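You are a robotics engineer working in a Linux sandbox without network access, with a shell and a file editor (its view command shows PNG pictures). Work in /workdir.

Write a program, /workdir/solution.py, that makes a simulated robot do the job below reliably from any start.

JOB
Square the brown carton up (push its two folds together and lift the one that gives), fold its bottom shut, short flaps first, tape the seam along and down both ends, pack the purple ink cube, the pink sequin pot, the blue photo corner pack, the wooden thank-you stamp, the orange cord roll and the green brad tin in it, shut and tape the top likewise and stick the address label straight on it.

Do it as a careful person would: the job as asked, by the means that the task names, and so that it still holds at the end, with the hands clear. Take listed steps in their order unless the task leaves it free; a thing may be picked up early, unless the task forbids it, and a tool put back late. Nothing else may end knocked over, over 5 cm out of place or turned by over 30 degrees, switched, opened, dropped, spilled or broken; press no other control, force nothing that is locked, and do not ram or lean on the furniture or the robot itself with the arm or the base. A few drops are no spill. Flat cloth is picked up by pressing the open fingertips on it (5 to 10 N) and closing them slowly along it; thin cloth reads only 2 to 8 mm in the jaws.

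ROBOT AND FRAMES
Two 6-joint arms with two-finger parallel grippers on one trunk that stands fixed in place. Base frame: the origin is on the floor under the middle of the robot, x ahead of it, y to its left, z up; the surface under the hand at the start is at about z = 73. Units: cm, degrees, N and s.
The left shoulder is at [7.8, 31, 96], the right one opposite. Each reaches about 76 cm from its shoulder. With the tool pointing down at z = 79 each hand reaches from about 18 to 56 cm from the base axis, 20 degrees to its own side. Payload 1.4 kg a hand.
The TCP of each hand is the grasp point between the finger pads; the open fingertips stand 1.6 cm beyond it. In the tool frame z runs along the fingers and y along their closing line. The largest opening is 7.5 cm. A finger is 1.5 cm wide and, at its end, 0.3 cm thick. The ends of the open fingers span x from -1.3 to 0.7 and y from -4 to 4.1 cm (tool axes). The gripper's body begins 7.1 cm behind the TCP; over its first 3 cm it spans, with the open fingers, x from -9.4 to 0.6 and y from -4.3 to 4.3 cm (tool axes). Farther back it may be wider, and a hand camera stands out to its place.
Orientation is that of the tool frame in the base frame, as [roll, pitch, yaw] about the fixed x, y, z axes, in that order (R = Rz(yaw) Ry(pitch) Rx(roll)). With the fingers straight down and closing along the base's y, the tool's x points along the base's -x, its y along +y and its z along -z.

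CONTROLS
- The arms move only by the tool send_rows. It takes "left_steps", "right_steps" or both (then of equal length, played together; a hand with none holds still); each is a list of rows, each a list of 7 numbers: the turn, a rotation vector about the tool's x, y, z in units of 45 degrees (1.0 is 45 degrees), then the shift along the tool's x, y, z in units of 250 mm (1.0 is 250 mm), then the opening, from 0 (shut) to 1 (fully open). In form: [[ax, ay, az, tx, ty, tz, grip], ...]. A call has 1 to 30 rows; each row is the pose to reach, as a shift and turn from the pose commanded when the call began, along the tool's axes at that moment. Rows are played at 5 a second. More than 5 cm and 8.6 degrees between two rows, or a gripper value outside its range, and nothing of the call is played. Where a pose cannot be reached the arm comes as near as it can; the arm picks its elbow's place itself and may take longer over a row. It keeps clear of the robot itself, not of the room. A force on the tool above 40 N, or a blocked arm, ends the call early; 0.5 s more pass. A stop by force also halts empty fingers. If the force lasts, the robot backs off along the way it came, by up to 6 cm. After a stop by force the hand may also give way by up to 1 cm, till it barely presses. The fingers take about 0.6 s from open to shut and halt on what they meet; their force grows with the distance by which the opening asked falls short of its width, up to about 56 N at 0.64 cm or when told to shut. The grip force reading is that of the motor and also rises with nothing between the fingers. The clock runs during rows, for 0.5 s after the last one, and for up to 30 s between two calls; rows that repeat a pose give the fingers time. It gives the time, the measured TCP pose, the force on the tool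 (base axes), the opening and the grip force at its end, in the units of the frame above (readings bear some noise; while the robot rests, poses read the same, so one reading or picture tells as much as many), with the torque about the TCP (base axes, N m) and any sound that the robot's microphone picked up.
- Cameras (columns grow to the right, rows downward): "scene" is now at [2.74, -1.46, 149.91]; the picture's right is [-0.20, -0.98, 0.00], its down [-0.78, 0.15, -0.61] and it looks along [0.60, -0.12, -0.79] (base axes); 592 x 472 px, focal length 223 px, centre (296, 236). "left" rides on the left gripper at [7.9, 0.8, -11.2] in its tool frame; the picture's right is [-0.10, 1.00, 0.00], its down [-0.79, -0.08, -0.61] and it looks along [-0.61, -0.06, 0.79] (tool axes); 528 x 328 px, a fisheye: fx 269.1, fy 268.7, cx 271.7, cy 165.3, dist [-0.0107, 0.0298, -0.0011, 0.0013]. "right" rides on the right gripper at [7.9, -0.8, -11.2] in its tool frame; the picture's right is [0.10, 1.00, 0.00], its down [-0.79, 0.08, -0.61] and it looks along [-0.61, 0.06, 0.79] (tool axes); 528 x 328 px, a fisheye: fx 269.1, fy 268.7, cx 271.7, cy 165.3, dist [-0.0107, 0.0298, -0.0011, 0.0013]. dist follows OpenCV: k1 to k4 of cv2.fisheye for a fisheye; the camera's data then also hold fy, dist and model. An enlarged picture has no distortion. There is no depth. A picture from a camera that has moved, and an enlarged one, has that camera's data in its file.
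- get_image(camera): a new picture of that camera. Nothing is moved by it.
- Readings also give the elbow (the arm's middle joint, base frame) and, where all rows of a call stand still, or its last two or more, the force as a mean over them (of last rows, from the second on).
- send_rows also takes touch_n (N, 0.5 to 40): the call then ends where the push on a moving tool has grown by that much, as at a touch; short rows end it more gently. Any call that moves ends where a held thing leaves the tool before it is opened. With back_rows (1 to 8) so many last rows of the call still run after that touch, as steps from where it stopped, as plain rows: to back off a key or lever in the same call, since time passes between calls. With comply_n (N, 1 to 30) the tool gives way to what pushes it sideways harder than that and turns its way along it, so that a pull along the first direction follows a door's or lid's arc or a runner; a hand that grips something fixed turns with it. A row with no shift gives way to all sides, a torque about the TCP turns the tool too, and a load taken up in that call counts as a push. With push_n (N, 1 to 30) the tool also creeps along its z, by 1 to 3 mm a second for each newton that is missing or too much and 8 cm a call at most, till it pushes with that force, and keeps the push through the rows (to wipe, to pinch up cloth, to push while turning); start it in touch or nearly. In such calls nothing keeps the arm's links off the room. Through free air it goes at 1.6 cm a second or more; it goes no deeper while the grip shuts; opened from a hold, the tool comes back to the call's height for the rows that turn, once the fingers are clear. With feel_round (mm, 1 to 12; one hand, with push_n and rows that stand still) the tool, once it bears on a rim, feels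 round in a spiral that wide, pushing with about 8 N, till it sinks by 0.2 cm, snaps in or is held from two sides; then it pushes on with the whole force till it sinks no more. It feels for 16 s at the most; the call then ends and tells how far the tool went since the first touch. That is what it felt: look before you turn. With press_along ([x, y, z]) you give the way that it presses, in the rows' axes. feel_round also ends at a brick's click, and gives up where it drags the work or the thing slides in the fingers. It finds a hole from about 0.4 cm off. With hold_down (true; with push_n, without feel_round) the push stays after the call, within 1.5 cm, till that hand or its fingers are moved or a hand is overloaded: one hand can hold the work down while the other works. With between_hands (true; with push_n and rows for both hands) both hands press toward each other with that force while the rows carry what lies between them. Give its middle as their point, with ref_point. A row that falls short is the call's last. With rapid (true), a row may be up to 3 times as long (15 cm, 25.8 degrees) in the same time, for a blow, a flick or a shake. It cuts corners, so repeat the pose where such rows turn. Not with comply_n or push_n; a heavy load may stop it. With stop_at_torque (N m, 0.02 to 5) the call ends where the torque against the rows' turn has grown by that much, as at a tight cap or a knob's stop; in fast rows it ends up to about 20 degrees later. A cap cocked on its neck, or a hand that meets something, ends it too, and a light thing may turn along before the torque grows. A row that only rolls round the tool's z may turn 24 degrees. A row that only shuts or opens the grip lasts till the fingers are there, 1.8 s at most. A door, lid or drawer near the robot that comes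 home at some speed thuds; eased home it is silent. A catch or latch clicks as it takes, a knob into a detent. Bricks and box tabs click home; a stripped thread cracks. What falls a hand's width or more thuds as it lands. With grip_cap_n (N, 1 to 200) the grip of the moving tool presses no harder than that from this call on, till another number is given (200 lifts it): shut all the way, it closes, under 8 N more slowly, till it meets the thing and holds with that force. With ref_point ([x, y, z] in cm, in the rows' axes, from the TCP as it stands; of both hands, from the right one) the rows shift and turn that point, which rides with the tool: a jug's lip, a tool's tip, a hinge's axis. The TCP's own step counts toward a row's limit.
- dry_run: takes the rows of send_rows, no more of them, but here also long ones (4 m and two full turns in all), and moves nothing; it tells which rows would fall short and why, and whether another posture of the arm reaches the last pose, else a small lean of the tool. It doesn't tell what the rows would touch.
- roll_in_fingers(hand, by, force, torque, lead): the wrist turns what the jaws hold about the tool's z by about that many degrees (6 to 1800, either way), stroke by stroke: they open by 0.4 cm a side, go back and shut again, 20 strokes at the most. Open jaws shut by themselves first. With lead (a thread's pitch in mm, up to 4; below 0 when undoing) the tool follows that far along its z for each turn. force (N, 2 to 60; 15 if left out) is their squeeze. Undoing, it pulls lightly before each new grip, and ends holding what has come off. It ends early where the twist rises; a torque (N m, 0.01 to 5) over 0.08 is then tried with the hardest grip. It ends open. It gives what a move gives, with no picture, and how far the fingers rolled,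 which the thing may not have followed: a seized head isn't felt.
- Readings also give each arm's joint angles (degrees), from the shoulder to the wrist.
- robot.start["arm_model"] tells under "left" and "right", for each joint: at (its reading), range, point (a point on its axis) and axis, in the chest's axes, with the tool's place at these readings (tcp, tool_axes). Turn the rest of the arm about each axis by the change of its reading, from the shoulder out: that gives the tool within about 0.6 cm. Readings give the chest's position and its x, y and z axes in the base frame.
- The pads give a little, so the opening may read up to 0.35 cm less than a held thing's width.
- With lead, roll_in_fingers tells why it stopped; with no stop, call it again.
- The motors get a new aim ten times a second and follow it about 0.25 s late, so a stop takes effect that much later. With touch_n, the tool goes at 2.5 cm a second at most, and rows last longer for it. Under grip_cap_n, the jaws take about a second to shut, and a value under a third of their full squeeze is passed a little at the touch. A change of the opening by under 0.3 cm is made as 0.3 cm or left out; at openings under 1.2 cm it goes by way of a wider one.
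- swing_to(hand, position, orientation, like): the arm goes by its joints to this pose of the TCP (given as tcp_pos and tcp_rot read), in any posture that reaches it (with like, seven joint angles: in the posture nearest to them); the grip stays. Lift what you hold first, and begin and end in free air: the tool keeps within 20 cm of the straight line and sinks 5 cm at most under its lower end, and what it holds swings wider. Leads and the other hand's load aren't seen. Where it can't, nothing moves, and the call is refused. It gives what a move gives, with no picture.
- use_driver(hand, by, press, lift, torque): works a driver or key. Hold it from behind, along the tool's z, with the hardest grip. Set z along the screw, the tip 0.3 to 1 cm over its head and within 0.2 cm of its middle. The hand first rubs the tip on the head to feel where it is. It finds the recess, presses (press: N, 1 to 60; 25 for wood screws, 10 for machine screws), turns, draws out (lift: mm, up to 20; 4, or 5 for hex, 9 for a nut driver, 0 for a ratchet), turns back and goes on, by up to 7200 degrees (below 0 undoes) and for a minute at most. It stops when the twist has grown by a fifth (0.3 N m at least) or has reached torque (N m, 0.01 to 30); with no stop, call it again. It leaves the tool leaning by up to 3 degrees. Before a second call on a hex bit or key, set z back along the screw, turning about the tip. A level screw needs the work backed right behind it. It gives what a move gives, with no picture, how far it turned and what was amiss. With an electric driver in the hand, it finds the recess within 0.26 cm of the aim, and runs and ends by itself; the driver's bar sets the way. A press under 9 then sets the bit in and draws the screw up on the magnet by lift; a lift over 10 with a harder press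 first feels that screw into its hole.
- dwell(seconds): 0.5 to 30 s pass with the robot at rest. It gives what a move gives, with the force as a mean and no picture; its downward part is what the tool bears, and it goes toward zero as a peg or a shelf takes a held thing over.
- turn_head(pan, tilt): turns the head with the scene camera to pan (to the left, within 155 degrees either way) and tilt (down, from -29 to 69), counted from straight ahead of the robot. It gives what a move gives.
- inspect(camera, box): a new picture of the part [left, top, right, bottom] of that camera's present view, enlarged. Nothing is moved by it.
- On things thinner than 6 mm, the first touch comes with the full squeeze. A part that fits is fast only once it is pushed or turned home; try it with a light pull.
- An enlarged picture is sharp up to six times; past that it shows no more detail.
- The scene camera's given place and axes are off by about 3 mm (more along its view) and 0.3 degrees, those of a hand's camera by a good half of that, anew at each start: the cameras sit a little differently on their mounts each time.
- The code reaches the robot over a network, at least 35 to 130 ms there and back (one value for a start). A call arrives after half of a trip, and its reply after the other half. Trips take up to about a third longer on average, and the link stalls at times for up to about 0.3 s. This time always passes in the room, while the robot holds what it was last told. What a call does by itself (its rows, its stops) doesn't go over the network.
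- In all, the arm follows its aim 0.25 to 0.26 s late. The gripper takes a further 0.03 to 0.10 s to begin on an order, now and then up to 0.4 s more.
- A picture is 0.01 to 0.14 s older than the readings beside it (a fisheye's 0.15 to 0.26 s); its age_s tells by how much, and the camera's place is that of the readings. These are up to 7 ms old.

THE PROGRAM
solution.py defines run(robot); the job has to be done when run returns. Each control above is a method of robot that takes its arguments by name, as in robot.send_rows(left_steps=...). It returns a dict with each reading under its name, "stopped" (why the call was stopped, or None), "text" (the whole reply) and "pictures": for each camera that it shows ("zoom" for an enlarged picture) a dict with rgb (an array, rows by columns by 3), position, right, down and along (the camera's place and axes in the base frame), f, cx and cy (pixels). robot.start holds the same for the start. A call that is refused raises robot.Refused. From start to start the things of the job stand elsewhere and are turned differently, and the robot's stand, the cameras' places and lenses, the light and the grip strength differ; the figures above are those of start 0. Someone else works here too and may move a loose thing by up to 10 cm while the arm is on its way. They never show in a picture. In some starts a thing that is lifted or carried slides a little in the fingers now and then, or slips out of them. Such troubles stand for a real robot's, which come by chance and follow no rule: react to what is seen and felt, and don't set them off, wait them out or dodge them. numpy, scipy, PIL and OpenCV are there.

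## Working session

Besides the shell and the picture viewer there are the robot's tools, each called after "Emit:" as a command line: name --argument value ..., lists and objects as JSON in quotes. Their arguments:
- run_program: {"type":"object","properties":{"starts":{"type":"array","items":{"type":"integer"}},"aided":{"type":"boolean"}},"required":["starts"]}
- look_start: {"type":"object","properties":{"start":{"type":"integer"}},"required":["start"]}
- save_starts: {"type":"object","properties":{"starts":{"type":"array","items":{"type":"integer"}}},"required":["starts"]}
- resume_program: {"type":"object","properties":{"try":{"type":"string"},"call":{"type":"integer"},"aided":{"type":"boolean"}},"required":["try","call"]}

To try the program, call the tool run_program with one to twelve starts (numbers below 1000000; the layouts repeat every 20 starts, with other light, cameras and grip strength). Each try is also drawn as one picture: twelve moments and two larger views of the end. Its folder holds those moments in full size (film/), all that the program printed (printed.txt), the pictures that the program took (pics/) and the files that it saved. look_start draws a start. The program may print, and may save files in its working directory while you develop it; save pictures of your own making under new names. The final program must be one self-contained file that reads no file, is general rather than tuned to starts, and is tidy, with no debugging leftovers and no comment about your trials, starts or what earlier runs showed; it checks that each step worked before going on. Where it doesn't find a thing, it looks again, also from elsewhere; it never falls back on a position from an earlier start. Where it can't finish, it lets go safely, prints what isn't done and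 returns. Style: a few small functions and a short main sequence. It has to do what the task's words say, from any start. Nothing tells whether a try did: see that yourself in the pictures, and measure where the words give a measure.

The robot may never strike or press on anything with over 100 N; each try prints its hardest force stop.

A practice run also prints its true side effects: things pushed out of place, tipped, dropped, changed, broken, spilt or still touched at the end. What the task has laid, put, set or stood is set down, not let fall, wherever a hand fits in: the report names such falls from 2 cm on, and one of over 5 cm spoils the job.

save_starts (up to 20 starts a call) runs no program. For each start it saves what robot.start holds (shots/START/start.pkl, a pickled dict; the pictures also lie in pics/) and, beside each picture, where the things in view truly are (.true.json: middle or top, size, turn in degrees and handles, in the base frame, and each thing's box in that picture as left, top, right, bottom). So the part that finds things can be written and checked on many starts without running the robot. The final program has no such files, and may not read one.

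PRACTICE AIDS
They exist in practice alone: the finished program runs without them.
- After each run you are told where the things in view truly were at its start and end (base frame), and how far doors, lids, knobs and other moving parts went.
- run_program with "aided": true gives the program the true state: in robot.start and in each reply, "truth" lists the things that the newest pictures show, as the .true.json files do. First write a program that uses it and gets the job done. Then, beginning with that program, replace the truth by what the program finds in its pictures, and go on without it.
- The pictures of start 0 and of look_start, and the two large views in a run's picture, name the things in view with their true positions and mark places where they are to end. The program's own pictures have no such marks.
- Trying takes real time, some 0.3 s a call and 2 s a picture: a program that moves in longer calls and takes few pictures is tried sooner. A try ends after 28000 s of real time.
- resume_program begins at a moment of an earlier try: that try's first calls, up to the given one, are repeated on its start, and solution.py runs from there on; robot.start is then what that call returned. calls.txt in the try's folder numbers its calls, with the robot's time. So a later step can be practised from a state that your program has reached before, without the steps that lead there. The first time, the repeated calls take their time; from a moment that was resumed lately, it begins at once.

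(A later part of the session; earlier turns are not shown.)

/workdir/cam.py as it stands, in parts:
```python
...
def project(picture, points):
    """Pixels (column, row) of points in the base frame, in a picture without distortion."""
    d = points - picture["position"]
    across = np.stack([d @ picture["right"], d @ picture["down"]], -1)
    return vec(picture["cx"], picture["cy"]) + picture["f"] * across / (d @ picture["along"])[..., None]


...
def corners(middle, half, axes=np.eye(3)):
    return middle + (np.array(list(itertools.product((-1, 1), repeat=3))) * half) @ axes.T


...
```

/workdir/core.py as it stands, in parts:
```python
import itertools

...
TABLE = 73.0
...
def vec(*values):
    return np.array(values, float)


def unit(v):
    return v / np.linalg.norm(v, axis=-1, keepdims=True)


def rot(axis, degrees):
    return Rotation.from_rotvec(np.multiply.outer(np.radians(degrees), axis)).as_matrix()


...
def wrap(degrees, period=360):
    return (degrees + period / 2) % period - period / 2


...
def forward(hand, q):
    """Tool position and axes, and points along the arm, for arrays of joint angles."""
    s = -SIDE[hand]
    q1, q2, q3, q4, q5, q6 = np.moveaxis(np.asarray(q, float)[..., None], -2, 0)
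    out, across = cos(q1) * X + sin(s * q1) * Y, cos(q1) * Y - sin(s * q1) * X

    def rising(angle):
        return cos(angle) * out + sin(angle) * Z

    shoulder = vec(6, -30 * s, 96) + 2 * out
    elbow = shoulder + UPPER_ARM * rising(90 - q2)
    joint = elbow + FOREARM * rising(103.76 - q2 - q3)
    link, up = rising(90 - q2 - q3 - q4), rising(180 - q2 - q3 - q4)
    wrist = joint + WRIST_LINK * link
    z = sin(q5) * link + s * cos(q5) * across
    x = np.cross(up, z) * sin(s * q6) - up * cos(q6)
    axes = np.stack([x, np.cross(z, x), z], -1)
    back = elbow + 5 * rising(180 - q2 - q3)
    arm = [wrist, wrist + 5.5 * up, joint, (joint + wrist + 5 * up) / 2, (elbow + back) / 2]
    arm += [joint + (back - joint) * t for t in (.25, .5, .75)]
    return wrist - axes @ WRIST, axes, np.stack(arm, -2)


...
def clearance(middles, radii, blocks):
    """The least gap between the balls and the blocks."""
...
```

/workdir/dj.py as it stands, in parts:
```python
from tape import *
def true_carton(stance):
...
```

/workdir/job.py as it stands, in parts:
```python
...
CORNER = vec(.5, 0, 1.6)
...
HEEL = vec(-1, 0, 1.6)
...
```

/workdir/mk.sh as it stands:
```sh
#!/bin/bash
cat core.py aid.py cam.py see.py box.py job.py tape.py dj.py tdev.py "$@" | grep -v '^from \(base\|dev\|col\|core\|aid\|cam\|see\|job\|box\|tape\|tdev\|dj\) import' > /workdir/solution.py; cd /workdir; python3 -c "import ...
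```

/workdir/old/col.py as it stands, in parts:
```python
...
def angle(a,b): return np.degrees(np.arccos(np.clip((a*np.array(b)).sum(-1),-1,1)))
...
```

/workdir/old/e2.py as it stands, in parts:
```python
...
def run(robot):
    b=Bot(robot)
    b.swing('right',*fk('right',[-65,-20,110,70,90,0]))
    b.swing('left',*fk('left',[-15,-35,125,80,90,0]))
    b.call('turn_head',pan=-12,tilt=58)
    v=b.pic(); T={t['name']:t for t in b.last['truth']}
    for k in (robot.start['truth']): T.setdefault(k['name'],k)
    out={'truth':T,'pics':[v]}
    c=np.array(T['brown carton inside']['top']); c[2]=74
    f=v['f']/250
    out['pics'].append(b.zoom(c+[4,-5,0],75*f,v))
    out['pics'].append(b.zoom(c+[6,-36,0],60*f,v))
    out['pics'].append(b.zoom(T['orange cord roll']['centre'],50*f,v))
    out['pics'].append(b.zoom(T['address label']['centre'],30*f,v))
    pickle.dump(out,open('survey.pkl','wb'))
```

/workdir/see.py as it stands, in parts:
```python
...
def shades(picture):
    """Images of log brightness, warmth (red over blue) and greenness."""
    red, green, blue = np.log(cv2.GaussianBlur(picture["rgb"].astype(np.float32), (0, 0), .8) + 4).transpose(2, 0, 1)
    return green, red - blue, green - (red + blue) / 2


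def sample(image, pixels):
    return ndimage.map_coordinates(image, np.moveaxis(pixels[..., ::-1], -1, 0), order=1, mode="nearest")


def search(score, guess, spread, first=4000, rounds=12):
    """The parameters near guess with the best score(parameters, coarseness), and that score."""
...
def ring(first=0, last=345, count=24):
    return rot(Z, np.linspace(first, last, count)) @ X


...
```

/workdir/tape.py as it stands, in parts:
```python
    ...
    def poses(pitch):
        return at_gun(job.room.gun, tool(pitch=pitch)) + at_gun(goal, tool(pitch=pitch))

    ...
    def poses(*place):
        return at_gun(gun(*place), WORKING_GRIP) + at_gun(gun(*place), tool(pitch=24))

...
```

```bash
cd /workdir && cut -c1-170 runs/086*/printed.txt
```

```text
[216]  C[37.0, -23.3, 85.6] yaw-48 tilt90 fbf=90 ftf=2 rbf=91 w 90.0
[216] easiest left (55, -12) margin 26.0 gap 3.4
[216] easiest right (45, 50) margin 12.0 gap 7.4
[219] -1.5 [-1.3  0.9  0.9] [ 3.  -1.7 -1. ] [-0.6 12.8  0.3] [  0.4 -13.3   0.1] C[37.0, -23.3, 85.6] -48.0 90 f90
[220] 0.0 [-2.9  3.5 -0.5] [ 2.1 -4.8  0.6] [-0.5 11.5  0.2] [  0.4 -11.9   0. ] C[36.7, -22.8, 85.6] -49.0 90 f90
[221] 0.0 [-7.5  9.4  0.7] [ 6.3 -7.  -0.3] [-0.4 11.3  0.3] [  0.5 -11.7   0. ] C[36.8, -22.8, 85.6] -48.0 90 f90
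[222] -0.1 [-5.2  6.6  1.1] [ 4.8 -4.6 -1. ] [-0.4 11.3  0.3] [  0.5 -11.8   0.1] C[36.8, -22.8, 85.7] -48.0 90 f90
[223] -0.0 [-4.9  6.  -0.7] [ 4.6 -6.1 -1. ] [-0.5 11.4  0.2] [  0.5 -11.7  -0.1] C[36.8, -22.8, 87.3] -48.0 96 f90
[224] 0.1 [-6.6  7.3 -2.2] [ 6.8 -6.4 -1.4] [-0.4 11.3  0. ] [  0.5 -11.7  -0.1] C[37.3, -22.3, 91.3] -48.0 117 f90
[225] 0.0 [-5.4  8.5 -2.2] [ 6.  -8.9 -1.8] [-0.6 11.4  0. ] [  0.5 -11.6  -0. ] C[39.7, -20.6, 93.4] -58.0 160 f90
[226] -0.1 [-4.2  9.9 -0.2] [ 4.1 -9.1  0. ] [-0.5 11.3  0.3] [  0.4 -11.6  -0.1] C[38.5, -21.9, 94.0] -69.0 177 f90
[227] -0.1 [-3.9  9.8 -0.7] [ 1.9 -8.5 -1.9] [-0.4 11.4  0.2] [  0.4 -11.5   0.1] C[37.7, -22.7, 94.2] -78.0 178 f90
[228] -0.2 [-3.6  8.3  0.1] [ 0.5 -6.6  0.8] [-0.5 11.6  0.1] [  0.2 -11.3   0.2] C[39.4, -22.1, 92.2] -79.0 178 f90
[229] -0.1 [-3.1  9.2 -0.3] [ 0.4 -7.8  0.3] [-0.4 11.5  0.1] [  0.2 -11.3   0.2] C[41.5, -21.7, 89.3] -79.0 179 f90
[230] -0.1 [-4.1  8.8  0. ] [ 0.7 -7.7  0.3] [-0.4 11.5  0.2] [  0.2 -11.4   0.5] C[42.1, -21.6, 88.6] -79.0 180 f90
[231] -0.0 [-4.7 10.1  1.1] [-0.5 -8.5  2.8] [-0.6 11.4  0.4] [  0.3 -11.5   0.5] C[42.3, -21.6, 88.5] -79.0 180 f90
[232] -0.1 [-2.6  9.5  1.4] [ 1.1 -8.2  4. ] [-0.6 11.4  0.5] [  0.3 -11.5   0.6] C[42.3, -21.6, 88.5] -79.0 180 f90
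[233] -0.1 [ 0.1 -1.2  1.2] [-0.5  0.9  1. ] [-0.7 11.6  0.1] [  0.5 -12.    0.3] C[42.3, -21.6, 88.5] -79.0 180 f90
[234] -4 [ 2.8 -1.1 -0.9] [-1.1  1.5  0.4] [-0.8 15.5 -0.2] [  0.4 -15.9   0.3] C[42.3, -21.6, 88.5] -79.0 180 f90
[237]  C[42.3, -21.6, 88.5] yaw-79 tilt180 w 88.9
[237] carton [ 41.7 -22.2] 11.5 skew 1.2 [-2.  3. -3.  6.] fit 79.5 moved [ 0.1 -0.2 -0.5] err [-0.6 -0.6  0.5]
[237] TURNED
[237] easiest left (55, -12) margin 39.0 gap 6.9
[237] easiest right (45, 25) margin 21.0 gap 8.5
[240] -1.5 [-1.7  0.3  0.3] [ 1.6 -1.4 -1.4] [-0.8 13.1  0.3] [  0.4 -13.2   0. ] C[42.3, -21.6, 88.5] -79.0 180 
[241] 0.0 [-2.2  1.7  0.6] [-0.7 -0.5  0.2] [-0.7 11.5  0.4] [  0.5 -11.5   0.4] C[42.3, -21.7, 88.5] -79.0 180 
[242] 0.4 [-1.9  6.3  2.9] [ 0.9 -5.1  0.6] [-0.8 11.4  0.2] [  0.6 -11.4   0.1] C[42.3, -21.7, 88.5] -79.0 180 
[243] 0.4 [-4.3 12.7  0.1] [  2.2 -12.8   2.1] [-0.7 11.2  0.3] [  0.7 -11.3   0.1] C[42.4, -21.8, 88.5] -78.0 180 
[244] 0.1 [-0.4  8.1  0.3] [ 1.1 -7.8 -1. ] [-0.7 11.2  0.3] [  0.7 -11.3   0.1] C[42.4, -21.8, 88.5] -78.0 180 
[245] 0.2 [-2.   9.2 -1. ] [  2.1 -10.   -1.3] [-0.6 11.2 -0. ] [  0.7 -11.3  -0.1] C[43.4, -21.6, 89.1] -79.0 173 
[246] 0.1 [-0.1  8.6 -1. ] [ 1.3 -9.5 -0.8] [-0.7 11.2  0.1] [  0.7 -11.4  -0.2] C[45.6, -21.3, 89.4] -78.0 154 
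[247] 0.1 [-2.   8.4 -1. ] [ 1.7 -7.9 -1. ] [-0.5 11.2  0. ] [  0.6 -11.3  -0.3] C[43.1, -22.0, 78.3] -81.0 68 
[248] 0.2 [-3.5 11.1  0.7] [ 1.  -9.2 -1.3] [-0.4 11.2  0.2] [  0.7 -11.3  -0.2] C[44.4, -23.1, 79.9] -82.0 80 
[249] 0.1 [-2.7 11.2  0.8] [ 1.6 -9.9 -0.6] [-0.1 11.1  0.1] [  0.5 -11.3  -0.3] C[44.1, -24.5, 79.8] -85.0 80 
[250] -0.0 [-2.7  9.1 -0.1] [-0.1 -7.   0.5] [-0.5 11.1  0.3] [  0.1 -11.4   0.1] C[46.1, -24.4, 78.5] -85.0 83 
[251] 0.0 [-3.4  9.6  0.1] [-0.5 -7.2  1.2] [-0.4 11.1  0.4] [  0.2 -11.4  -0. ] C[48.6, -24.1, 78.6] -85.0 88 
[252] 0.1 [-2.5  9.9  0.7] [-2.2 -8.3  3.9] [-0.5 11.3  0.4] [ -0.  -11.1   0.3] C[49.1, -24.0, 78.2] -85.0 90 
[253] 0.1 [-4.7 14.   4.4] [ -4.3 -14.2  10.5] [-0.9 11.3  0.8] [ -0.2 -11.    0.8] C[49.2, -23.9, 78.2] -85.0 90 
[254] 0.1 [1.1 2.4 2.6] [-3.4 -4.6  9. ] [-0.8 11.5  0.7] [  0.  -11.4   0.7] C[49.2, -23.9, 78.2] -85.0 90 
[255] -4 [ 2.2 -0.8 -1.3] [-0.8  0.  -0.1] [-0.7 15.3 -0.2] [  0.7 -15.6   0.3] C[49.3, -23.9, 78.2] -85.0 90 
[258]  C[49.3, -23.9, 78.2] yaw-85 tilt90 w 88.9
[258] carton [ 41.  -24.9] 5.3 skew 1.0 [ 4.  0. -0.  4.] fit 88.1 moved [-1.   0.1 -1.7] err [-0.7 -0.3  0.3]
[258] UPRIGHT
[259]  C[49.3, -23.9, 78.2] yaw-85 tilt90 w 88.9
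[259] carton [ 41. -25.] 5.9 skew 1.3 [4. 1. 0. 5.] fit 85.6 moved [ 0.1 -0.1  0.6] err [-0.6 -0.5  0.9]
[264] 0 0 (0, 0) rel [-1.5  0.1  3.8] moved [0. 0.] 0.0 F [ 0.2 -0.1  0.7] 85.0 90 b90 f90 True
[265] 0 0 (3, 0) rel [1.4 0.  3.8] moved [0.1 0.1] 0.0 F [-2.6 -0.4  0.5] 85.0 88 f90 b90 True
[266] 0 0 (-3, 0) rel [-2.6 -0.1  3.8] moved [-1.9  0.4] 2.0 F [ 2.   0.6 -0.1] 83.0 90 b90 f90 True
[267] 0 0 (0, 0) rel [ 0.4 -0.1  3.8] moved [-1.9  0.4] 2.0 F [-2.2 -0.1  0.1] 83.0 90 f90 b90 True
[268] 0 0 (0, 3) rel [0.5 1.1 3.9] moved [-2.   1.9] 2.0 F [-2.  -1.   0.8] 83.0 90 f90 b90 True
[269] 0 0 (0, -3) rel [1.5 0.6 3.8] moved [-2.9 -3.4] -7.0 F [ 0.9  1.4 -0.3] 92.0 90 f90 b90 True
[270] 0 0 (0, 0) rel [0.7 1.1 3.9] moved [-2.3 -1. ] -2.0 F [-1.  -0.6  0.9] 87.0 90 f90 b90 True
[274]  C[47.0, -25.2, 78.2] yaw-87 tilt90 w 88.9
[274] carton [ 38.8 -26.2] 4.0 skew 1.0 [ 3. -0.  1.  5.] fit 85.7 moved [-2.2 -1.2 -1.9] err [-0.6 -0.6  1. ]
[279] 10 0 (0, 0) rel [ 0.8 -0.2  3.8] moved [0. 0.] 0.0 F [0.  0.  1.9] 87.0 90 f90 b90 True
[280] 10 0 (3, 0) rel [ 3.7 -0.2  3.8] moved [0. 0.] 0.0 F [-2.  -0.6  0.3] 87.0 90 f90 b90 True
[281] 10 0 (-3, 0) rel [-1.6 -0.5  3.6] moved [-0.6  0.3] 3.0 F [1.9 0.2 0.4] 84.0 90 b90 f90 True
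[282] 10 0 (0, 0) rel [ 1.2 -0.7  3.6] moved [-0.6  0.3] 3.0 F [-0.3  0.2  1. ] 84.0 90 f90 b90 True
[283] 10 0 (0, 3) rel [1.7 1.1 3.8] moved [-0.9  1.6] 1.0 F [-1.8 -0.9  0.2] 86.0 90 f90 b90 True
[284] 10 0 (0, -3) rel [ 1.5 -1.8  3.5] moved [-0.9 -1.5] 2.0 F [ 0.5  0.4 -0.6] 85.0 90 f90 b90 True
[285] 10 0 (0, 0) rel [1.8 1.1 3.8] moved [-1.  -1.3] 2.0 F [-1.4 -1.9  1.3] 85.0 90 f90 b90 True
[289]  C[46.1, -26.3, 78.2] yaw-85 tilt90 w 88.9
[289] carton [ 37.9 -27.5] 5.7 skew 1.2 [3. 1. 0. 3.] fit 85.7 moved [-0.9 -1.3  1.6] err [-0.6 -0.5  0.7]
[294] 0 20 (0, 0) rel [-1.9 -3.7  3.9] moved [0.2 0.4] 1.0 F [-0.3 -0.1  1.4] 84.0 90 b90 f90 True
[295] 0 20 (3, 0) rel [-0.7 -4.8  4. ] moved [2.4 1.5] -5.0 F [-0.8  0.5  1.2] 90.0 90 b90 f90 True
[296] 0 20 (-3, 0) rel [-2.8 -5.6  3.9] moved [-2.   2.1] 2.0 F [ 1.5  0.5 -1.9] 83.0 90 b90 f90 True
[297] 0 20 (0, 0) rel [-0.8 -6.7  3.9] moved [-0.3  2.9] -5.0 F [-1.4 -0.7  0.7] 90.0 90 b90 f90 True
[298] 0 20 (0, 3) rel [-1.8 -4.9  3.8] moved [0.3 4.2] -1.0 F [-1.4 -0.7  1.2] 86.0 90 b90 f90 True
[299] 0 20 (0, -3) rel [-1.9 -7.2  3.8] moved [-0.   0.9] 1.0 F [ 1.7  0.7 -0.4] 84.0 90 b90 f90 True
[300] 0 20 (0, 0) rel [-1.8 -4.5  3.9] moved [0.2 1. ] 1.0 F [-0.6 -1.1  0.7] 84.0 90 b90 f90 True
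[304]  C[46.3, -25.2, 78.2] yaw-84 tilt90 w 88.9
[304] carton [ 38.  -26.4] 6.9 skew 0.8 [ 3. -2. -1.  2.] fit 85.3 moved [0.1 1.  1.2] err [-0.7 -0.4  0.9]
[309] 10 20 (0, 0) rel [ 0.6 -3.4  4. ] moved [0. 0.] 0.0 F [-0.5 -0.6  1.1] 84.0 90 f90 b90 True
[310] 10 20 (3, 0) rel [ 2.2 -4.5  3.9] moved [1.6 1.3] -7.0 F [-0.7 -1.   1.8] 91.0 90 f90 b90 True
[311] 10 20 (-3, 0) rel [-1.7 -5.7  3.7] moved [-0.8  2.1] 0.0 F [ 1.8  0.4 -0.3] 84.0 90 b90 f90 True
[312] 10 20 (0, 0) rel [ 1.1 -5.6  4. ] moved [-0.5  2.3] -1.0 F [-1.7  0.1  1. ] 85.0 90 f90 b90 True
[313] 10 20 (0, 3) rel [ 0.  -4.   3.8] moved [0.3 3.7] 4.0 F [-1.5 -0.9  0.3] 80.0 90 f90 b90 True
[314] 10 20 (0, -3) rel [-0.4 -7.7  3.8] moved [-0.2  1.1] 7.0 F [ 0.7  1.5 -0.7] 77.0 90 b90 f90 True
[315] 10 20 (0, 0) rel [-0.4 -4.8  3.8] moved [0.2 1.4] 7.0 F [-1.8  0.1  1.6] 77.0 90 b90 f90 True
[319]  C[46.1, -22.8, 78.2] yaw-77 tilt90 w 88.9
[319] carton [ 38.2 -25.1] 14.3 skew 0.7 [ 0. -0. -1.  3.] fit 87.6 moved [0.1 1.4 7.5] err [-0.5 -0.6  1.3]
[325] 22 20 (0, 0) rel [ 3.4 -3.5  4. ] moved [0. 0.] 0.0 F [-0.5 -1.2  0.2] 77.0 90 f90 b90 True
[326] 22 20 (3, 0) rel [ 4.3 -3.6  4.1] moved [2.3 0.2] -3.0 F [-1.5 -1.   0.4] 80.0 90 f90 b90 True
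[327] 22 20 (-3, 0) rel [-0.2 -5.1  3.7] moved [0.  1.4] 8.0 F [ 1.3 -1.1 -1.5] 69.0 90 b90 f90 True
[328] 22 20 (0, 0) rel [ 2.6 -5.6  3.9] moved [0.5 1.7] 6.0 F [-1.4 -0.4  0.9] 71.0 90 f90 b90 True
[329] 22 20 (0, 3) rel [ 2.6 -2.9  3.9] moved [0.7 2. ] 6.0 F [-1.  -2.4  0.3] 71.0 90 f90 b90 True
[330] 22 20 (0, -3) rel [ 1.8 -7.9  3.8] moved [0.3 0.9] 8.0 F [ 1.2  0.6 -0.2] 69.0 90 f90 b90 True
[331] 22 20 (0, 0) rel [ 2.5 -4.9  4. ] moved [0.4 1. ] 7.0 F [-1.1 -1.   0.4] 70.0 90 f90 b90 True
[335]  C[46.2, -20.9, 78.2] yaw-70 tilt90 w 88.9
[335] carton [ 38.7 -24. ] 21.0 skew 1.2 [-2.  1. -1.  3.] fit 88.1 moved [0.5 1.  6.6] err [-0.3 -0.5  1. ]
[340] 10 32 (0, 0) rel [ 0.  -6.1  4. ] moved [1.5 0.2] -3.0 F [-1.3  0.1  0.6] 73.0 90 b90 f90 True
[341] 10 32 (3, 0) rel [ 1.9 -6.4  3.9] moved [2.5 0.7] -7.0 F [-1.3 -0.9  1.1] 77.0 90 f90 b90 True
[342] 10 32 (-3, 0) rel [-1.7 -7.2  3.7] moved [-0.4  1.1] -2.0 F [ 1.8  0.6 -0.7] 72.0 90 b90 f90 True
[343] 10 32 (0, 0) rel [ 1.1 -7.3  4. ] moved [0.1 1.4] -4.0 F [-1.8 -0.6  2.1] 74.0 90 f90 b90 True
[344] 10 32 (0, 3) rel [-0.8 -5.6  3.9] moved [1.2 2.8] 3.0 F [ 0.  -0.6  0.5] 67.0 90 b90 f90 True
[345] 10 32 (0, -3) rel [ -1.1 -10.1   3.6] moved [1.4 1.2] 2.0 F [ 1.3 -0.2 -0.7] 68.0 90 b90 f90 True
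[346] 10 32 (0, 0) rel [-0.8 -7.   3.7] moved [1.4 1.2] 2.0 F [-1.1 -1.5 -0.3] 68.0 90 b90 f90 True
```

```bash
cd /workdir
cat > v3.py <<'EOF'
from see import *
import pickle
from PIL import Image
W=('ink','pot','pack','stamp','cord','tin'); out={w:[] for w in W+('table','tray')}; tiles=[]
for i in range(20):
    d=pickle.load(open(f'rooms/r{i}.pkl','rb')); pic=d['pic']; T=d['truth']; T=T if isinstance(T,dict) else {t['name']:t for t in T}
    sh=np.stack(shades(pic),-1)
    for w in W:
        t=[t for k,t in T.items() if w in k.split()]
        if not t: print('missing',i,w); continue
        t=t[0]; g=np.stack(np.meshgrid(np.linspace(-1.3,1.3,9),np.linspace(-1.3,1.3,9),[t['size'][2]/2]),-1).reshape(-1,3)+t['centre']
        v=np.stack([sample(sh[...,k],project(pic,g)) for k in range(3)],-1); c=np.hypot(v[:,1],v[:,2]*1.15); v=v[c>np.percentile(c,65)]
        out[w].append(np.median(v,0))
    tr=d['room']['tray'][0]; e=d['room']['edge']
    g=np.stack(np.meshgrid(np.arange(e+2,e+35),np.arange(-60,25),[73]),-1).reshape(-1,3)
    out['table'].append(np.median(np.stack([sample(sh[...,k],project(pic,g)) for k in range(3)],-1),0))
    out['tray'].append(np.array([sample(sh[...,k],project(pic,(tr+d['room']['tray'][2]@vec(0,3.8,.4))[None]))[0] for k in range(3)]))
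    u,v=project(pic,tr).astype(int); tiles.append(cv2.resize(np.pad(pic['rgb'],((80,80),(80,80),(0,0)))[v+20:v+130,u+10:u+150],None,fx=1.8,fy=1.8))
for w,v in out.items():
    v=np.array(v); r=v-np.array(out['table']); print(w,v.mean(0).round(2),v.std(0).round(2),v.min(0).round(2),v.max(0).round(2),'rel',r.std(0).round(2))
Image.fromarray(np.vstack([np.hstack(tiles[k:k+5]) for k in range(0,20,5)])).save('/tmp/m.png')
EOF
python3 v3.py
```

```text
ink [ 4.86 -0.32 -0.35] [0.26 0.08 0.1 ] [ 4.07 -0.42 -0.47] [ 5.29 -0.13 -0.17] rel [0.29 0.12 0.1 ]
pot [ 5.22 -0.01 -0.22] [0.17 0.05 0.09] [ 4.68 -0.19 -0.38] [ 5.47  0.07 -0.06] rel [0.2  0.05 0.1 ]
pack [ 5.09 -0.62 -0.02] [0.25 0.2  0.04] [ 4.38 -0.94 -0.13] [ 5.43 -0.21  0.06] rel [0.23 0.23 0.04]
stamp [ 5.27  0.09 -0.01] [0.23 0.09 0.01] [ 4.41 -0.01 -0.05] [5.53 0.32 0.02] rel [0.27 0.06 0.01]
cord [ 4.96  0.61 -0.1 ] [0.16 0.09 0.02] [ 4.57  0.44 -0.15] [ 5.25  0.75 -0.07] rel [0.16 0.05 0.01]
tin [ 5.23 -0.23  0.38] [0.26 0.06 0.15] [ 4.42 -0.43  0.08] [ 5.54 -0.13  0.6 ] rel [0.26 0.06 0.15]
table [ 4.89  0.02 -0.04] [0.1  0.06 0.01] [ 4.69 -0.07 -0.06] [ 5.09  0.15 -0.01] rel [0. 0. 0.]
tray [ 4.07 -0.3  -0.15] [0.3  0.08 0.03] [ 3.48 -0.42 -0.22] [ 4.52 -0.13 -0.09] rel [0.32 0.04 0.02]
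```

View /tmp/m.png

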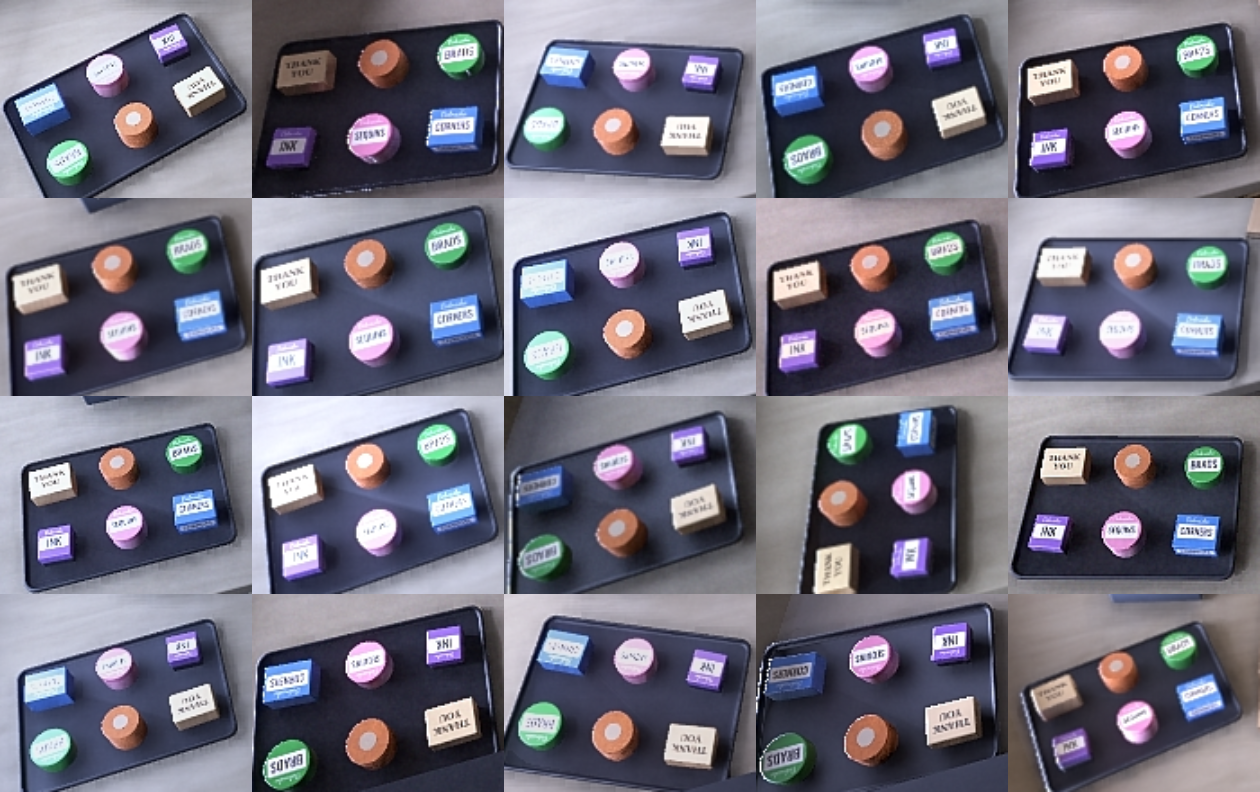

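```bash
cd /workdir && cat > items.py <<'EOF'
from tape import *


# ---------------------------------------------------------------- packing

Item = collections.namedtuple("Item", "name size round hue")
ITEMS = (Item("purple ink cube", vec(3.4, 3.4, 2.4), False, 308), Item("pink sequin pot", vec(4, 4, 2.8), True, 335),
         Item("blue photo corner pack", vec(3.4, 4.4, 2.6), False, 274), Item("wooden stamp", vec(3.4, 4.6, 2.6), False, 82),
         Item("orange cord roll", vec(4, 4, 3), True, 54), Item("green brad tin", vec(4.2, 4.2, 2.2), True, 152))


def find_item(picture, item, guess, spread, blocks=()):
    """(x, y, yaw) of an item near the guess and outside the blocks, from its outline and hue, and how well these fit."""
    rgb = cv2.GaussianBlur(picture["rgb"].astype(np.float32), (0, 0), .8) / 255
    light, a, b = cv2.cvtColor(rgb, cv2.COLOR_RGB2LAB).transpose(2, 0, 1)
    colour = a + 1j * b
    grey = colour[(light > 25) & (np.abs(colour) < 14)]
    colour -= np.median(grey.real) + 1j * np.median(grey.imag)
    likeness = np.exp(-(wrap(np.angle(colour, True) - item.hue) / 18) ** 2) * np.clip((np.abs(colour) - 4) / 14, 0, 1)
    outward = ring() if item.round else np.repeat(vec(-X, Y, X, -Y), 6, 0)
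    along = 0 if item.round else np.cross(Z, outward) * np.tile(np.linspace(-.8, .8, 6), 4)[:, None]
    outline = (outward + along) * item.size / 2

    def score(poses, coarseness):
        turns, feet = rot(Z, -poses[:, 2]), poses * (1, 1, 0) + (TABLE + .2) * Z
        points, normals = feet[:, None] + outline @ turns, outward @ turns
        sight = unit(picture["position"] - points)
        points += ((sight * normals).sum(-1, keepdims=True) < 0) * item.size[2] * Z
        across = unit(np.cross(np.cross(Z, normals), sight)) * np.sign(sight[..., 2:]) * .8 * coarseness
        inner, outer = (project(picture, points + s * across) for s in (-1, 1))
        steps = [(sample(image, inner) - sample(image, outer)) / size for image, size in ((light, 25), (a, 14), (b, 14))]
        hue = (sample(likeness, inner) - sample(likeness, outer)).mean(1)
        return (np.tanh(np.linalg.norm(steps, axis=0)).mean(1) + hue) / 2 - (clearance(feet[:, None], 1, blocks) < 0 if blocks else 0)

    return search(score, vec(*guess[:2], 0), (spread, spread, 90), 2000 + 400 * spread, 14)
EOF
sed -i 's/^import itertools/import collections\nimport itertools/' core.py
sed -i 's/tape.py dj.py/tape.py items.py dj.py/; s/\\|tape\\|/\\|tape\\|items\\|/' mk.sh; sed -i 's/^from tape import/from items import/' dj.py
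cat > v4.py <<'EOF'
from items import *
import pickle,time
W=('ink','pot','pack','stamp','cord','tin')
def test(pic,T,spread,tag,only=None):
    s=tag
    for w,item in zip(W,ITEMS):
        if only and w!=only: continue
        t=[t for k,t in T.items() if w in k.split()][0]
        (x,y,yaw),fit=find_item(pic,item,vec(*t['centre'])+vec(1,-.7,0)*spread*.3,spread)
        e=vec(x,y)-t['centre'][:2]; s+=f" | {e[0]:4.1f} {e[1]:4.1f} {'' if item.round else f'{wrap(yaw-t[chr(121)+chr(97)+chr(119)]-90,90 if w==W[0] else 180):3.0f}'} f{fit*100:.0f}"
    print(s)
t0=time.time()
for i in range(20):
    d=pickle.load(open(f'rooms/r{i}.pkl','rb')); T=d['truth']; T=T if isinstance(T,dict) else {t['name']:t for t in T}
    test(d['pic'],T,22,f'{i:2}')
    if i==1: T1=T
print(time.time()-t0)
P=pickle.load(open('runs/084_start1/items.pkl','rb'))
test(P[0],T1,18,'zoom')
for w,p in zip(W,P[1:]): test(p,T1,3,w,w)
EOF
python3 v4.py
```

```text
 0 |  1.0  0.6  -1 f78 |  0.6  0.5  f55 | 22.7 -9.3  86 f47 |  0.5  0.5  -1 f51 |  0.5  0.5  f94 |  0.5  0.7  f85
 1 | -0.2  0.3  -1 f83 | -0.5 -0.0  f60 | -3.0  0.2   1 f57 | -10.2 -14.0  -6 f47 | -0.5 -0.1  f83 | -0.3 -0.0  f81
 2 |  0.4  0.0  -0 f82 |  0.2  0.0  f61 |  1.3  0.0   1 f54 |  0.2 -0.0  -1 f53 |  0.0 -0.1  f91 |  0.3  0.0  f70
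 3 |  0.2 -0.1  -2 f75 | -0.0 -0.1  f74 |  1.1  0.2   3 f66 | -0.0 -0.2   0 f55 | -0.1 -0.2  f94 | -0.0 -0.0  f93
 4 |  0.3 -0.2   1 f87 |  0.1 -0.3  f59 | -2.3 -0.7  15 f55 | -8.3 -15.1  -5 f48 |  0.0 -0.3  f84 |  0.2 -0.3  f89
 5 |  1.1  0.6   0 f89 |  0.9  0.5  f68 | -1.7  0.1  12 f62 |  1.0  1.1  -0 f50 |  0.8  0.4  f90 |  0.9  0.5  f97
 6 |  0.2  0.7   0 f79 |  0.3  0.5  f60 |  3.0 -1.9 -57 f49 |  0.3  1.3   0 f48 |  0.2  0.5  f83 |  0.4  0.5  f90
 7 |  0.7 -0.9   1 f82 |  0.7 -0.8  f61 | -2.7 -0.2  -1 f53 |  0.6 -0.9   1 f53 |  0.5 -1.0  f93 |  0.8 -0.8  f75
 8 |  0.7  0.4   1 f90 |  0.5  0.2  f70 | -2.2  0.0   2 f61 |  0.6  0.3   1 f52 |  0.5  0.1  f87 |  0.6  0.2  f92
 9 |  0.9  0.1  -1 f72 |  0.8 -0.0  f50 |  2.7 -3.3 -60 f54 | -0.4 -7.3 -86 f47 |  0.8 -0.1  f81 |  1.0 -0.1  f93
10 |  0.6  0.5   1 f84 |  0.5  0.4  f62 |  4.4 -1.1 -30 f46 |  0.5  0.5   1 f49 |  0.4  0.4  f88 |  0.8  0.5  f93
11 |  0.2  0.5   0 f74 |  0.2  0.4  f53 |  3.5 -1.8 -54 f48 |  1.4 -7.0 -88 f49 |  0.0  0.2  f84 |  0.3  0.4  f95
12 |  0.3  0.1  -1 f84 | -0.0 -0.1  f70 |  0.8  1.0   3 f55 | -0.1 -0.1   0 f50 | -0.3 -0.3  f79 | -0.1  0.3  f79
13 |  0.3  0.6  -1 f86 |  0.3  0.5  f70 |  0.5  0.6  -0 f61 |  0.1  0.6  -3 f55 |  0.2  0.5  f83 |  0.4  0.6  f90
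14 |  1.2  0.6  -4 f91 |  1.0  0.2  f72 |  0.7 -0.4 -88 f55 |  1.3  1.0   0 f53 |  1.0  0.2  f90 |  1.1  0.2  f95
15 |  1.0 -0.4   0 f79 |  0.7 -0.3  f60 | -2.9  0.3   2 f46 |  0.6 -0.3   1 f51 |  0.5 -0.3  f93 |  0.6 -0.2  f66
16 |  0.6  0.0  -2 f87 |  0.5  0.1  f70 |  1.6  1.2 -88 f59 |  0.3  0.0   1 f52 |  0.3 -0.1  f86 |  0.4  0.1  f85
17 |  0.3  0.1  -0 f87 |  0.3  0.2  f60 | 20.3 -11.9 -57 f59 |  0.3  0.2  -1 f52 |  0.1  0.1  f94 |  0.4  0.3  f88
18 |  0.5  0.1   0 f84 |  0.3  0.0  f66 |  0.3 -0.0  -3 f67 |  0.2  0.0   1 f46 |  0.0 -0.1  f78 |  0.2  0.3  f72
19 |  1.0  0.2  -1 f80 |  0.9  0.2  f66 | 19.0 -0.7  65 f59 | -3.5 -16.3  -5 f49 |  0.8  0.1  f77 |  1.0  0.3  f84
23.948092460632324
zoom | -0.1  0.5  -1 f74 | -0.5 -0.1  f69 | -0.7 -0.2  -1 f65 | -0.6  0.1   0 f63 | -0.5 -0.1  f89 | -0.4 -0.1  f92
ink |  0.5  0.0  -1 f84
pot |  0.3 -0.2  f73
pack |  0.1 -0.4  -1 f70
stamp |  0.2  0.1  -1 f55
cord |  0.2 -0.3  f97
tin |  0.3 -0.4  f91
```

```bash
cd /workdir && cat > v5.py <<'EOF'
from items import *
import pickle
W=('ink','pot','pack','stamp','cord','tin'); out={w:[] for w in W+('tray','carton')}
def lab(pic):
    rgb = cv2.GaussianBlur(pic["rgb"].astype(np.float32), (0, 0), .8) / 255
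    light, a, b = cv2.cvtColor(rgb, cv2.COLOR_RGB2LAB).transpose(2, 0, 1)
    colour = a + 1j * b
    grey = colour[(light > 25) & (np.abs(colour) < 14)]
    g=np.median(grey.real) + 1j * np.median(grey.imag)
    return light,colour-g,g
def one(pic,T,only=None):
    L,c,g=lab(pic)
    for w,item in zip(W,ITEMS):
        if only and w!=only: continue
        t=[t for k,t in T.items() if w in k.split()][0]
        P=project(pic,corners(vec(*t['centre']),vec(*t['size'])/2*(.75 if item.round else .95),rot(Z,t['yaw'])))
        m=np.zeros(L.shape,np.uint8); cv2.fillConvexPoly(m,cv2.convexHull(P.astype(np.int32)),1); v=c[m>0]
        k=np.abs(v); o=[]
        for lo,hi in ((35,65),(70,100)):
            u=v[(k>=np.percentile(k,lo))&(k<=np.percentile(k,hi))].mean(); o+=[np.angle(u,True)%360,abs(u)]
        out[w].append(o)
    return L,c,g
for i in range(20):
    d=pickle.load(open(f'rooms/r{i}.pkl','rb')); T=d['truth']; T=T if isinstance(T,dict) else {t['name']:t for t in T}
    L,c,g=one(d['pic'],T)
    if i==1: T1=T
    tr=d['room']['tray']; u,v=project(d['pic'],tr[0]+tr[2]@vec(0,3.8,.4)).astype(int); out['tray'].append([np.angle(c[v,u],True)%360,abs(c[v,u]),g.real,g.imag])
for w,v in out.items():
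    if v: v=np.array(v); print(w,np.median(v,0).round(),v.min(0).round(),v.max(0).round()); out[w]=[]
P=pickle.load(open('runs/084_start1/items.pkl','rb'))
for w,p in zip(W,P[1:]): g=one(p,T1,w)[2]; print(w,np.round(out[w]),np.round(g))
EOF
python3 v5.py
```

```text
ink [298.  24. 303.  49.] [290.  16. 300.  33.] [305.  35. 305.  63.]
pot [316.  15. 322.  30.] [ 48.   2. 314.  21.] [324.  23. 329.  40.]
pack [273.  26. 278.  43.] [249.  11. 274.  32.] [281.  37. 286.  51.]
stamp [100.   5.  75.   6.] [60.  2.  9.  2.] [152.   9. 347.  11.]
cord [49. 25. 51. 33.] [39. 13. 46. 30.] [56. 29. 56. 36.]
tin [164.  20. 154.  43.] [157.   9. 150.  24.] [220.  26. 166.  51.]
tray [281.  13.   3.  -1.] [261.   7.   1.  -4.] [291.  18.   6.   5.]
ink [[300.  23. 305.  44.]] (2-2j)
pot [[316.  23. 326.  45.]] (2-5j)
pack [[282.  27. 285.  53.]] (2-6j)
stamp [[74.  6. 78.  8.]] (2-1j)
cord [[52. 29. 55. 33.]] (2-5j)
tin [[151.  27. 147.  58.]] (2-7j)
```

```bash
cd /workdir && python3 - <<'EOF'
s=open('items.py').read()
a=s.index('Item = '); b=s.index('def find_item')
s=s[:a]+'''Item = collections.namedtuple("Item", "name size round hue chroma")
ITEMS = (Item("purple ink cube", vec(3.4, 3.4, 2.4), False, 302, 40), Item("pink sequin pot", vec(4, 4, 2.8), True, 322, 20),
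         Item("blue photo corner pack", vec(3.4, 4.4, 2.6), False, 277, 42), Item("wooden stamp", vec(3.4, 4.6, 2.6), False, 80, 7),
         Item("orange cord roll", vec(4, 4, 3), True, 52, 28), Item("green brad tin", vec(4.2, 4.2, 2.2), True, 155, 25))


'''+s[b:]
s=s.replace('''    colour -= np.median(grey.real) + 1j * np.median(grey.imag)
    likeness = np.exp(-(wrap(np.angle(colour, True) - item.hue) / 18) ** 2) * np.clip((np.abs(colour) - 4) / 14, 0, 1)
''','''    colour = (colour - np.median(grey.real) - 1j * np.median(grey.imag)) * np.exp(-1j * np.radians(item.hue))
    likeness = np.clip(2 * colour.real / item.chroma - .8, 0, 1) * np.exp(-(colour.imag / (np.abs(colour) / 6 + 3)) ** 2)
''')
open('items.py','w').write(s)
EOF
python3 v4.py
```

```text
 0 |  1.3  0.7  -0 f72 |  0.6  0.5  f55 |  0.4  0.6  -1 f59 |  0.6  0.5  -1 f63 |  0.4  0.4  f85 |  0.5  0.6  f81
 1 | -0.5  0.1  -2 f63 | -0.4  0.0  f77 | -0.4 -0.1  -0 f80 | -0.6 -0.0   0 f71 | -0.6 -0.1  f73 | -0.3 -0.0  f83
 2 |  0.6  0.1  -3 f85 |  0.2 -0.0  f76 |  0.7  0.3 -87 f57 |  0.3 -0.0   0 f70 | -0.1 -0.2  f84 |  0.3  0.0  f68
 3 |  0.3 -0.2   0 f86 |  0.1 -0.1  f81 | -0.0  0.0   1 f81 | -0.0 -0.3   2 f86 | -0.2 -0.3  f89 |  0.0 -0.0  f89
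 4 |  0.3 -0.1  -1 f85 |  0.1 -0.2  f80 |  0.1 -0.3   1 f67 |  1.3  0.3  -1 f52 | -0.1 -0.3  f76 |  0.2 -0.3  f90
 5 |  1.0  0.7  -0 f91 |  1.0  0.6  f83 |  0.7  0.5   1 f68 |  1.0  0.6  -0 f70 |  0.8  0.4  f86 |  0.9  0.5  f97
 6 |  0.3  1.1  -2 f72 |  0.3  0.6  f76 |  0.3  0.5   0 f78 |  0.4  1.3   0 f55 |  0.2  0.5  f78 |  0.4  0.5  f90
 7 |  0.8 -0.8  -1 f83 |  0.7 -0.9  f58 |  1.1 -0.6  89 f54 |  0.7 -0.9  -2 f68 |  0.4 -1.0  f82 |  0.7 -0.9  f70
 8 |  0.7  0.4  -4 f86 |  0.6  0.2  f75 |  0.6 -0.4 -89 f57 |  0.7  0.2  -1 f74 |  0.4  0.1  f82 |  0.6  0.2  f94
 9 |  1.1  0.2  -2 f68 |  0.9 -0.0  f59 |  0.9 -0.0  -1 f59 |  1.8  0.0  89 f55 |  0.7 -0.2  f78 |  0.9 -0.2  f90
10 |  0.7  0.5   1 f87 |  0.6  0.4  f78 |  0.6  0.5   1 f71 |  0.6  0.6   0 f64 |  0.4  0.3  f83 |  0.7  0.4  f87
11 |  0.3  0.7  -0 f71 |  0.3  0.4  f61 |  0.5 -0.2  88 f46 |  0.3  1.0  -3 f57 | -0.0  0.3  f78 |  0.4  0.4  f94
12 |  0.3  0.1  -2 f84 |  0.0 -0.1  f79 |  1.0  0.9  -0 f57 |  0.1 -0.0   2 f70 | -0.3 -0.2  f73 | -0.1  0.2  f72
13 |  0.4  0.6  -0 f93 |  0.3  0.5  f82 |  0.2  0.8   3 f76 |  0.2  0.7  -2 f78 |  0.1  0.4  f80 |  0.4  0.6  f89
14 |  1.1  0.4  -2 f84 |  1.1  0.3  f86 |  1.0  0.3   1 f85 |  1.4  1.0  -1 f68 |  0.9  0.1  f82 |  1.0  0.1  f93
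15 |  1.1 -0.2   3 f84 |  0.8 -0.3  f70 |  1.0  0.0 -90 f53 |  0.7 -0.3   2 f67 |  0.4 -0.4  f82 |  0.7 -0.3  f61
16 |  0.7  0.1  -1 f90 |  0.6  0.0  f80 |  0.6  0.8   1 f70 |  0.4  0.0   2 f81 |  0.3 -0.2  f75 |  0.4  0.0  f75
17 |  0.3  0.2  -0 f89 |  0.4  0.2  f75 |  0.8  0.2 -89 f50 |  0.4  0.1  -0 f71 |  0.1  0.0  f85 |  0.4  0.2  f89
18 |  0.5  0.1   2 f89 |  0.3  0.0  f84 |  0.3  0.1   2 f68 |  0.2  0.1   1 f59 |  0.0 -0.2  f69 |  0.2  0.3  f68
19 |  0.9  0.2  -2 f77 |  1.0  0.2  f81 |  0.7  0.6  88 f69 |  0.7 -0.1   8 f73 |  0.6  0.1  f71 |  1.0  0.3  f87
24.184138298034668
zoom | -0.7 -0.0  -1 f50 | -0.4  0.0  f80 | -0.6 -0.2  -0 f71 | -0.4  0.1  -0 f87 | -0.6 -0.1  f79 | -0.4 -0.1  f87
ink |  0.2  0.1  -1 f73
pot |  0.3 -0.2  f84
pack |  0.1 -0.4  -3 f70
stamp |  0.3  0.1  -1 f87
cord |  0.2 -0.3  f95
tin |  0.3 -0.4  f79
```

```bash
cd /workdir && cat h4.py; cut -c1-230 runs/075*/printed.txt | tail -40; ls runs/07[345]*/ | head -40
```

```text
from aid import *
from tape import *
import sys
load=[(*in_hand(vec(x,y,2.85)),r) for x,y,r in GUN_PARTS]+[(-.3,s*1.5,.6,1) for s in(1,-1)]
def B(hand,poses,grip,extra=()):
    q,m=inverse(hand,np.array([p[0] for p in poses]),np.array([p[1] for p in poses])); return (*balls(hand,q,grip,extra),m,q)
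opts=np.array(list(itertools.product((5.5,-5.5),(-7,-3,1,5,9),range(-140,11,15),(15,25,40,55),range(-180,180,45))))
AX=np.array([tool(a,0,90-e,r) for _,_,a,e,r in opts])
table=[block((70,0,63),(51,100,10)),*BODY]
for stance in (BOTTOM_UP,UPRIGHT):
  for x in (42,48):
    for y in (-14,-18,-22):
      row=[]
      for yaw in (10,20,30,40,50,60,75):
        c=Carton(x,y,yaw,stance,True)
        way=[gun_pose(c,*s) for s in ((-15,-5,12),(-12.6,2,12),(-10,3,12),(-2,1.25,12),(4,1.25,-15),(10,1.25,-44),(13.5,1.5,-44),(12.6,-1,-44),(12.6,-4.5,-44))]
        M,r,m,q=B('right',way,.3,load); gb=clearance(M,r,BODY[:3]).min()
        P=c.foot+np.column_stack([opts[:,:2],np.full(len(opts),c.top+.2)])@c.axes.T-AX@TIP
        ql,ml=inverse('left',P,AX); ok=ml>12
        L,rl=balls('left',ql[ok],0,[(-.3,0,.6,.5)]); g0=clearance(L[:,:-9],rl[:-9],table+c.blocks()); g0=np.minimum(g0,clearance(L[:,-8:],rl[-8:],table))
        gun=np.zeros(len(r),bool); gun[-14:-10]=True
        Mm=M[3:].reshape(-1,3); rr=np.tile(r+np.where(gun,0,3.5),len(M)-3)
        k=g0>.7; L=L[k]
        d=(np.linalg.norm(L[:,:,None]-Mm,axis=-1)-rl[:,None]-rr).min((1,2))
        i=d.argmax(); o=opts[ok][k][i]
        row.append(f'{m.min():3.0f}/{gb:2.0f}/{d[i]:4.1f}{"F" if o[0]>0 else "N"}{o[1]:+.0f}')
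      print(stance,x,y,' | '.join(row))
[22] TIGHT way right -0.3 23
[31] [41.9, -11.2, 75.0] yaw 163.0 tilt 2 z [74.0, 75.9] C[41.8, -12.9, 73.2] -107.0 0  [-2.   0.7  2.1] [-0.6 -5.4 11.6]
[34] [41.9, -11.0, 74.5] yaw 163.0 tilt 2 z [74.0, 75.0] C[41.8, -12.8, 73.2] -107.0 0  [ 1.4 -1.  -0.1] [-1.3 -2.4  9.2]
[36] [42.0, -10.9, 74.4] yaw 163.0 tilt 2 z [74.0, 74.9] C[41.8, -12.8, 73.2] -107.0 0  [ 1.7 -1.1 -2. ] [-2.3 -2.7  8.3] the left wrist leant on something, up to 5 N
[38] [42.0, -10.9, 74.4] yaw 163.0 tilt 2 z [74.0, 74.8] C[41.8, -12.8, 73.2] -107.0 0  [ 0.3 -1.5 -0.9] [-0.4 -3.3  9.3] the left wrist leant on something, up to 6 N
[40] [42.0, -10.9, 74.2] yaw 163.0 tilt 2 z [74.0, 74.3] C[41.8, -12.8, 73.2] -107.0 0  [-2.8 -2.4  0.5] [-0.6 -3.2  9.3]
[42] [42.0, -10.9, 74.2] yaw 163.0 tilt 2 z [74.0, 74.3] C[41.8, -12.8, 73.2] -107.0 0  [-1.2 -1.4  0.5] [-1.3 -3.5  9.4]
[45] [42.0, -10.9, 74.1] yaw 163.0 tilt 2 z [73.9, 74.3] C[41.8, -12.8, 73.2] -107.0 0  [ 0.7 -0.1 -0.7] [-0.1 -1.  -0.4]
[52] [42.0, -10.9, 74.1] yaw 163.0 tilt 2 z [73.9, 74.3] C[41.8, -12.8, 73.2] -107.0 0  [-0.2 -0.5 -0.2] [ 2.8 -0.3 -0.9]
[59] [42.0, -10.9, 74.1] yaw 163.0 tilt 2 z [73.9, 74.3] C[41.8, -12.8, 73.2] -107.0 0  [ 1.3 -0.7  0.4] [ 0.8  0.2 -1.8]
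runs/073_start1/:
aims.pkl
calls.txt
film
film.png
pics
printed.txt
solution.py

runs/074_start1/:
aims.pkl
calls.txt
film
film.png
pics
printed.txt
solution.py

runs/075_start1/:
aims.pkl
calls.txt
film
film.png
pics
printed.txt
solution.py
```

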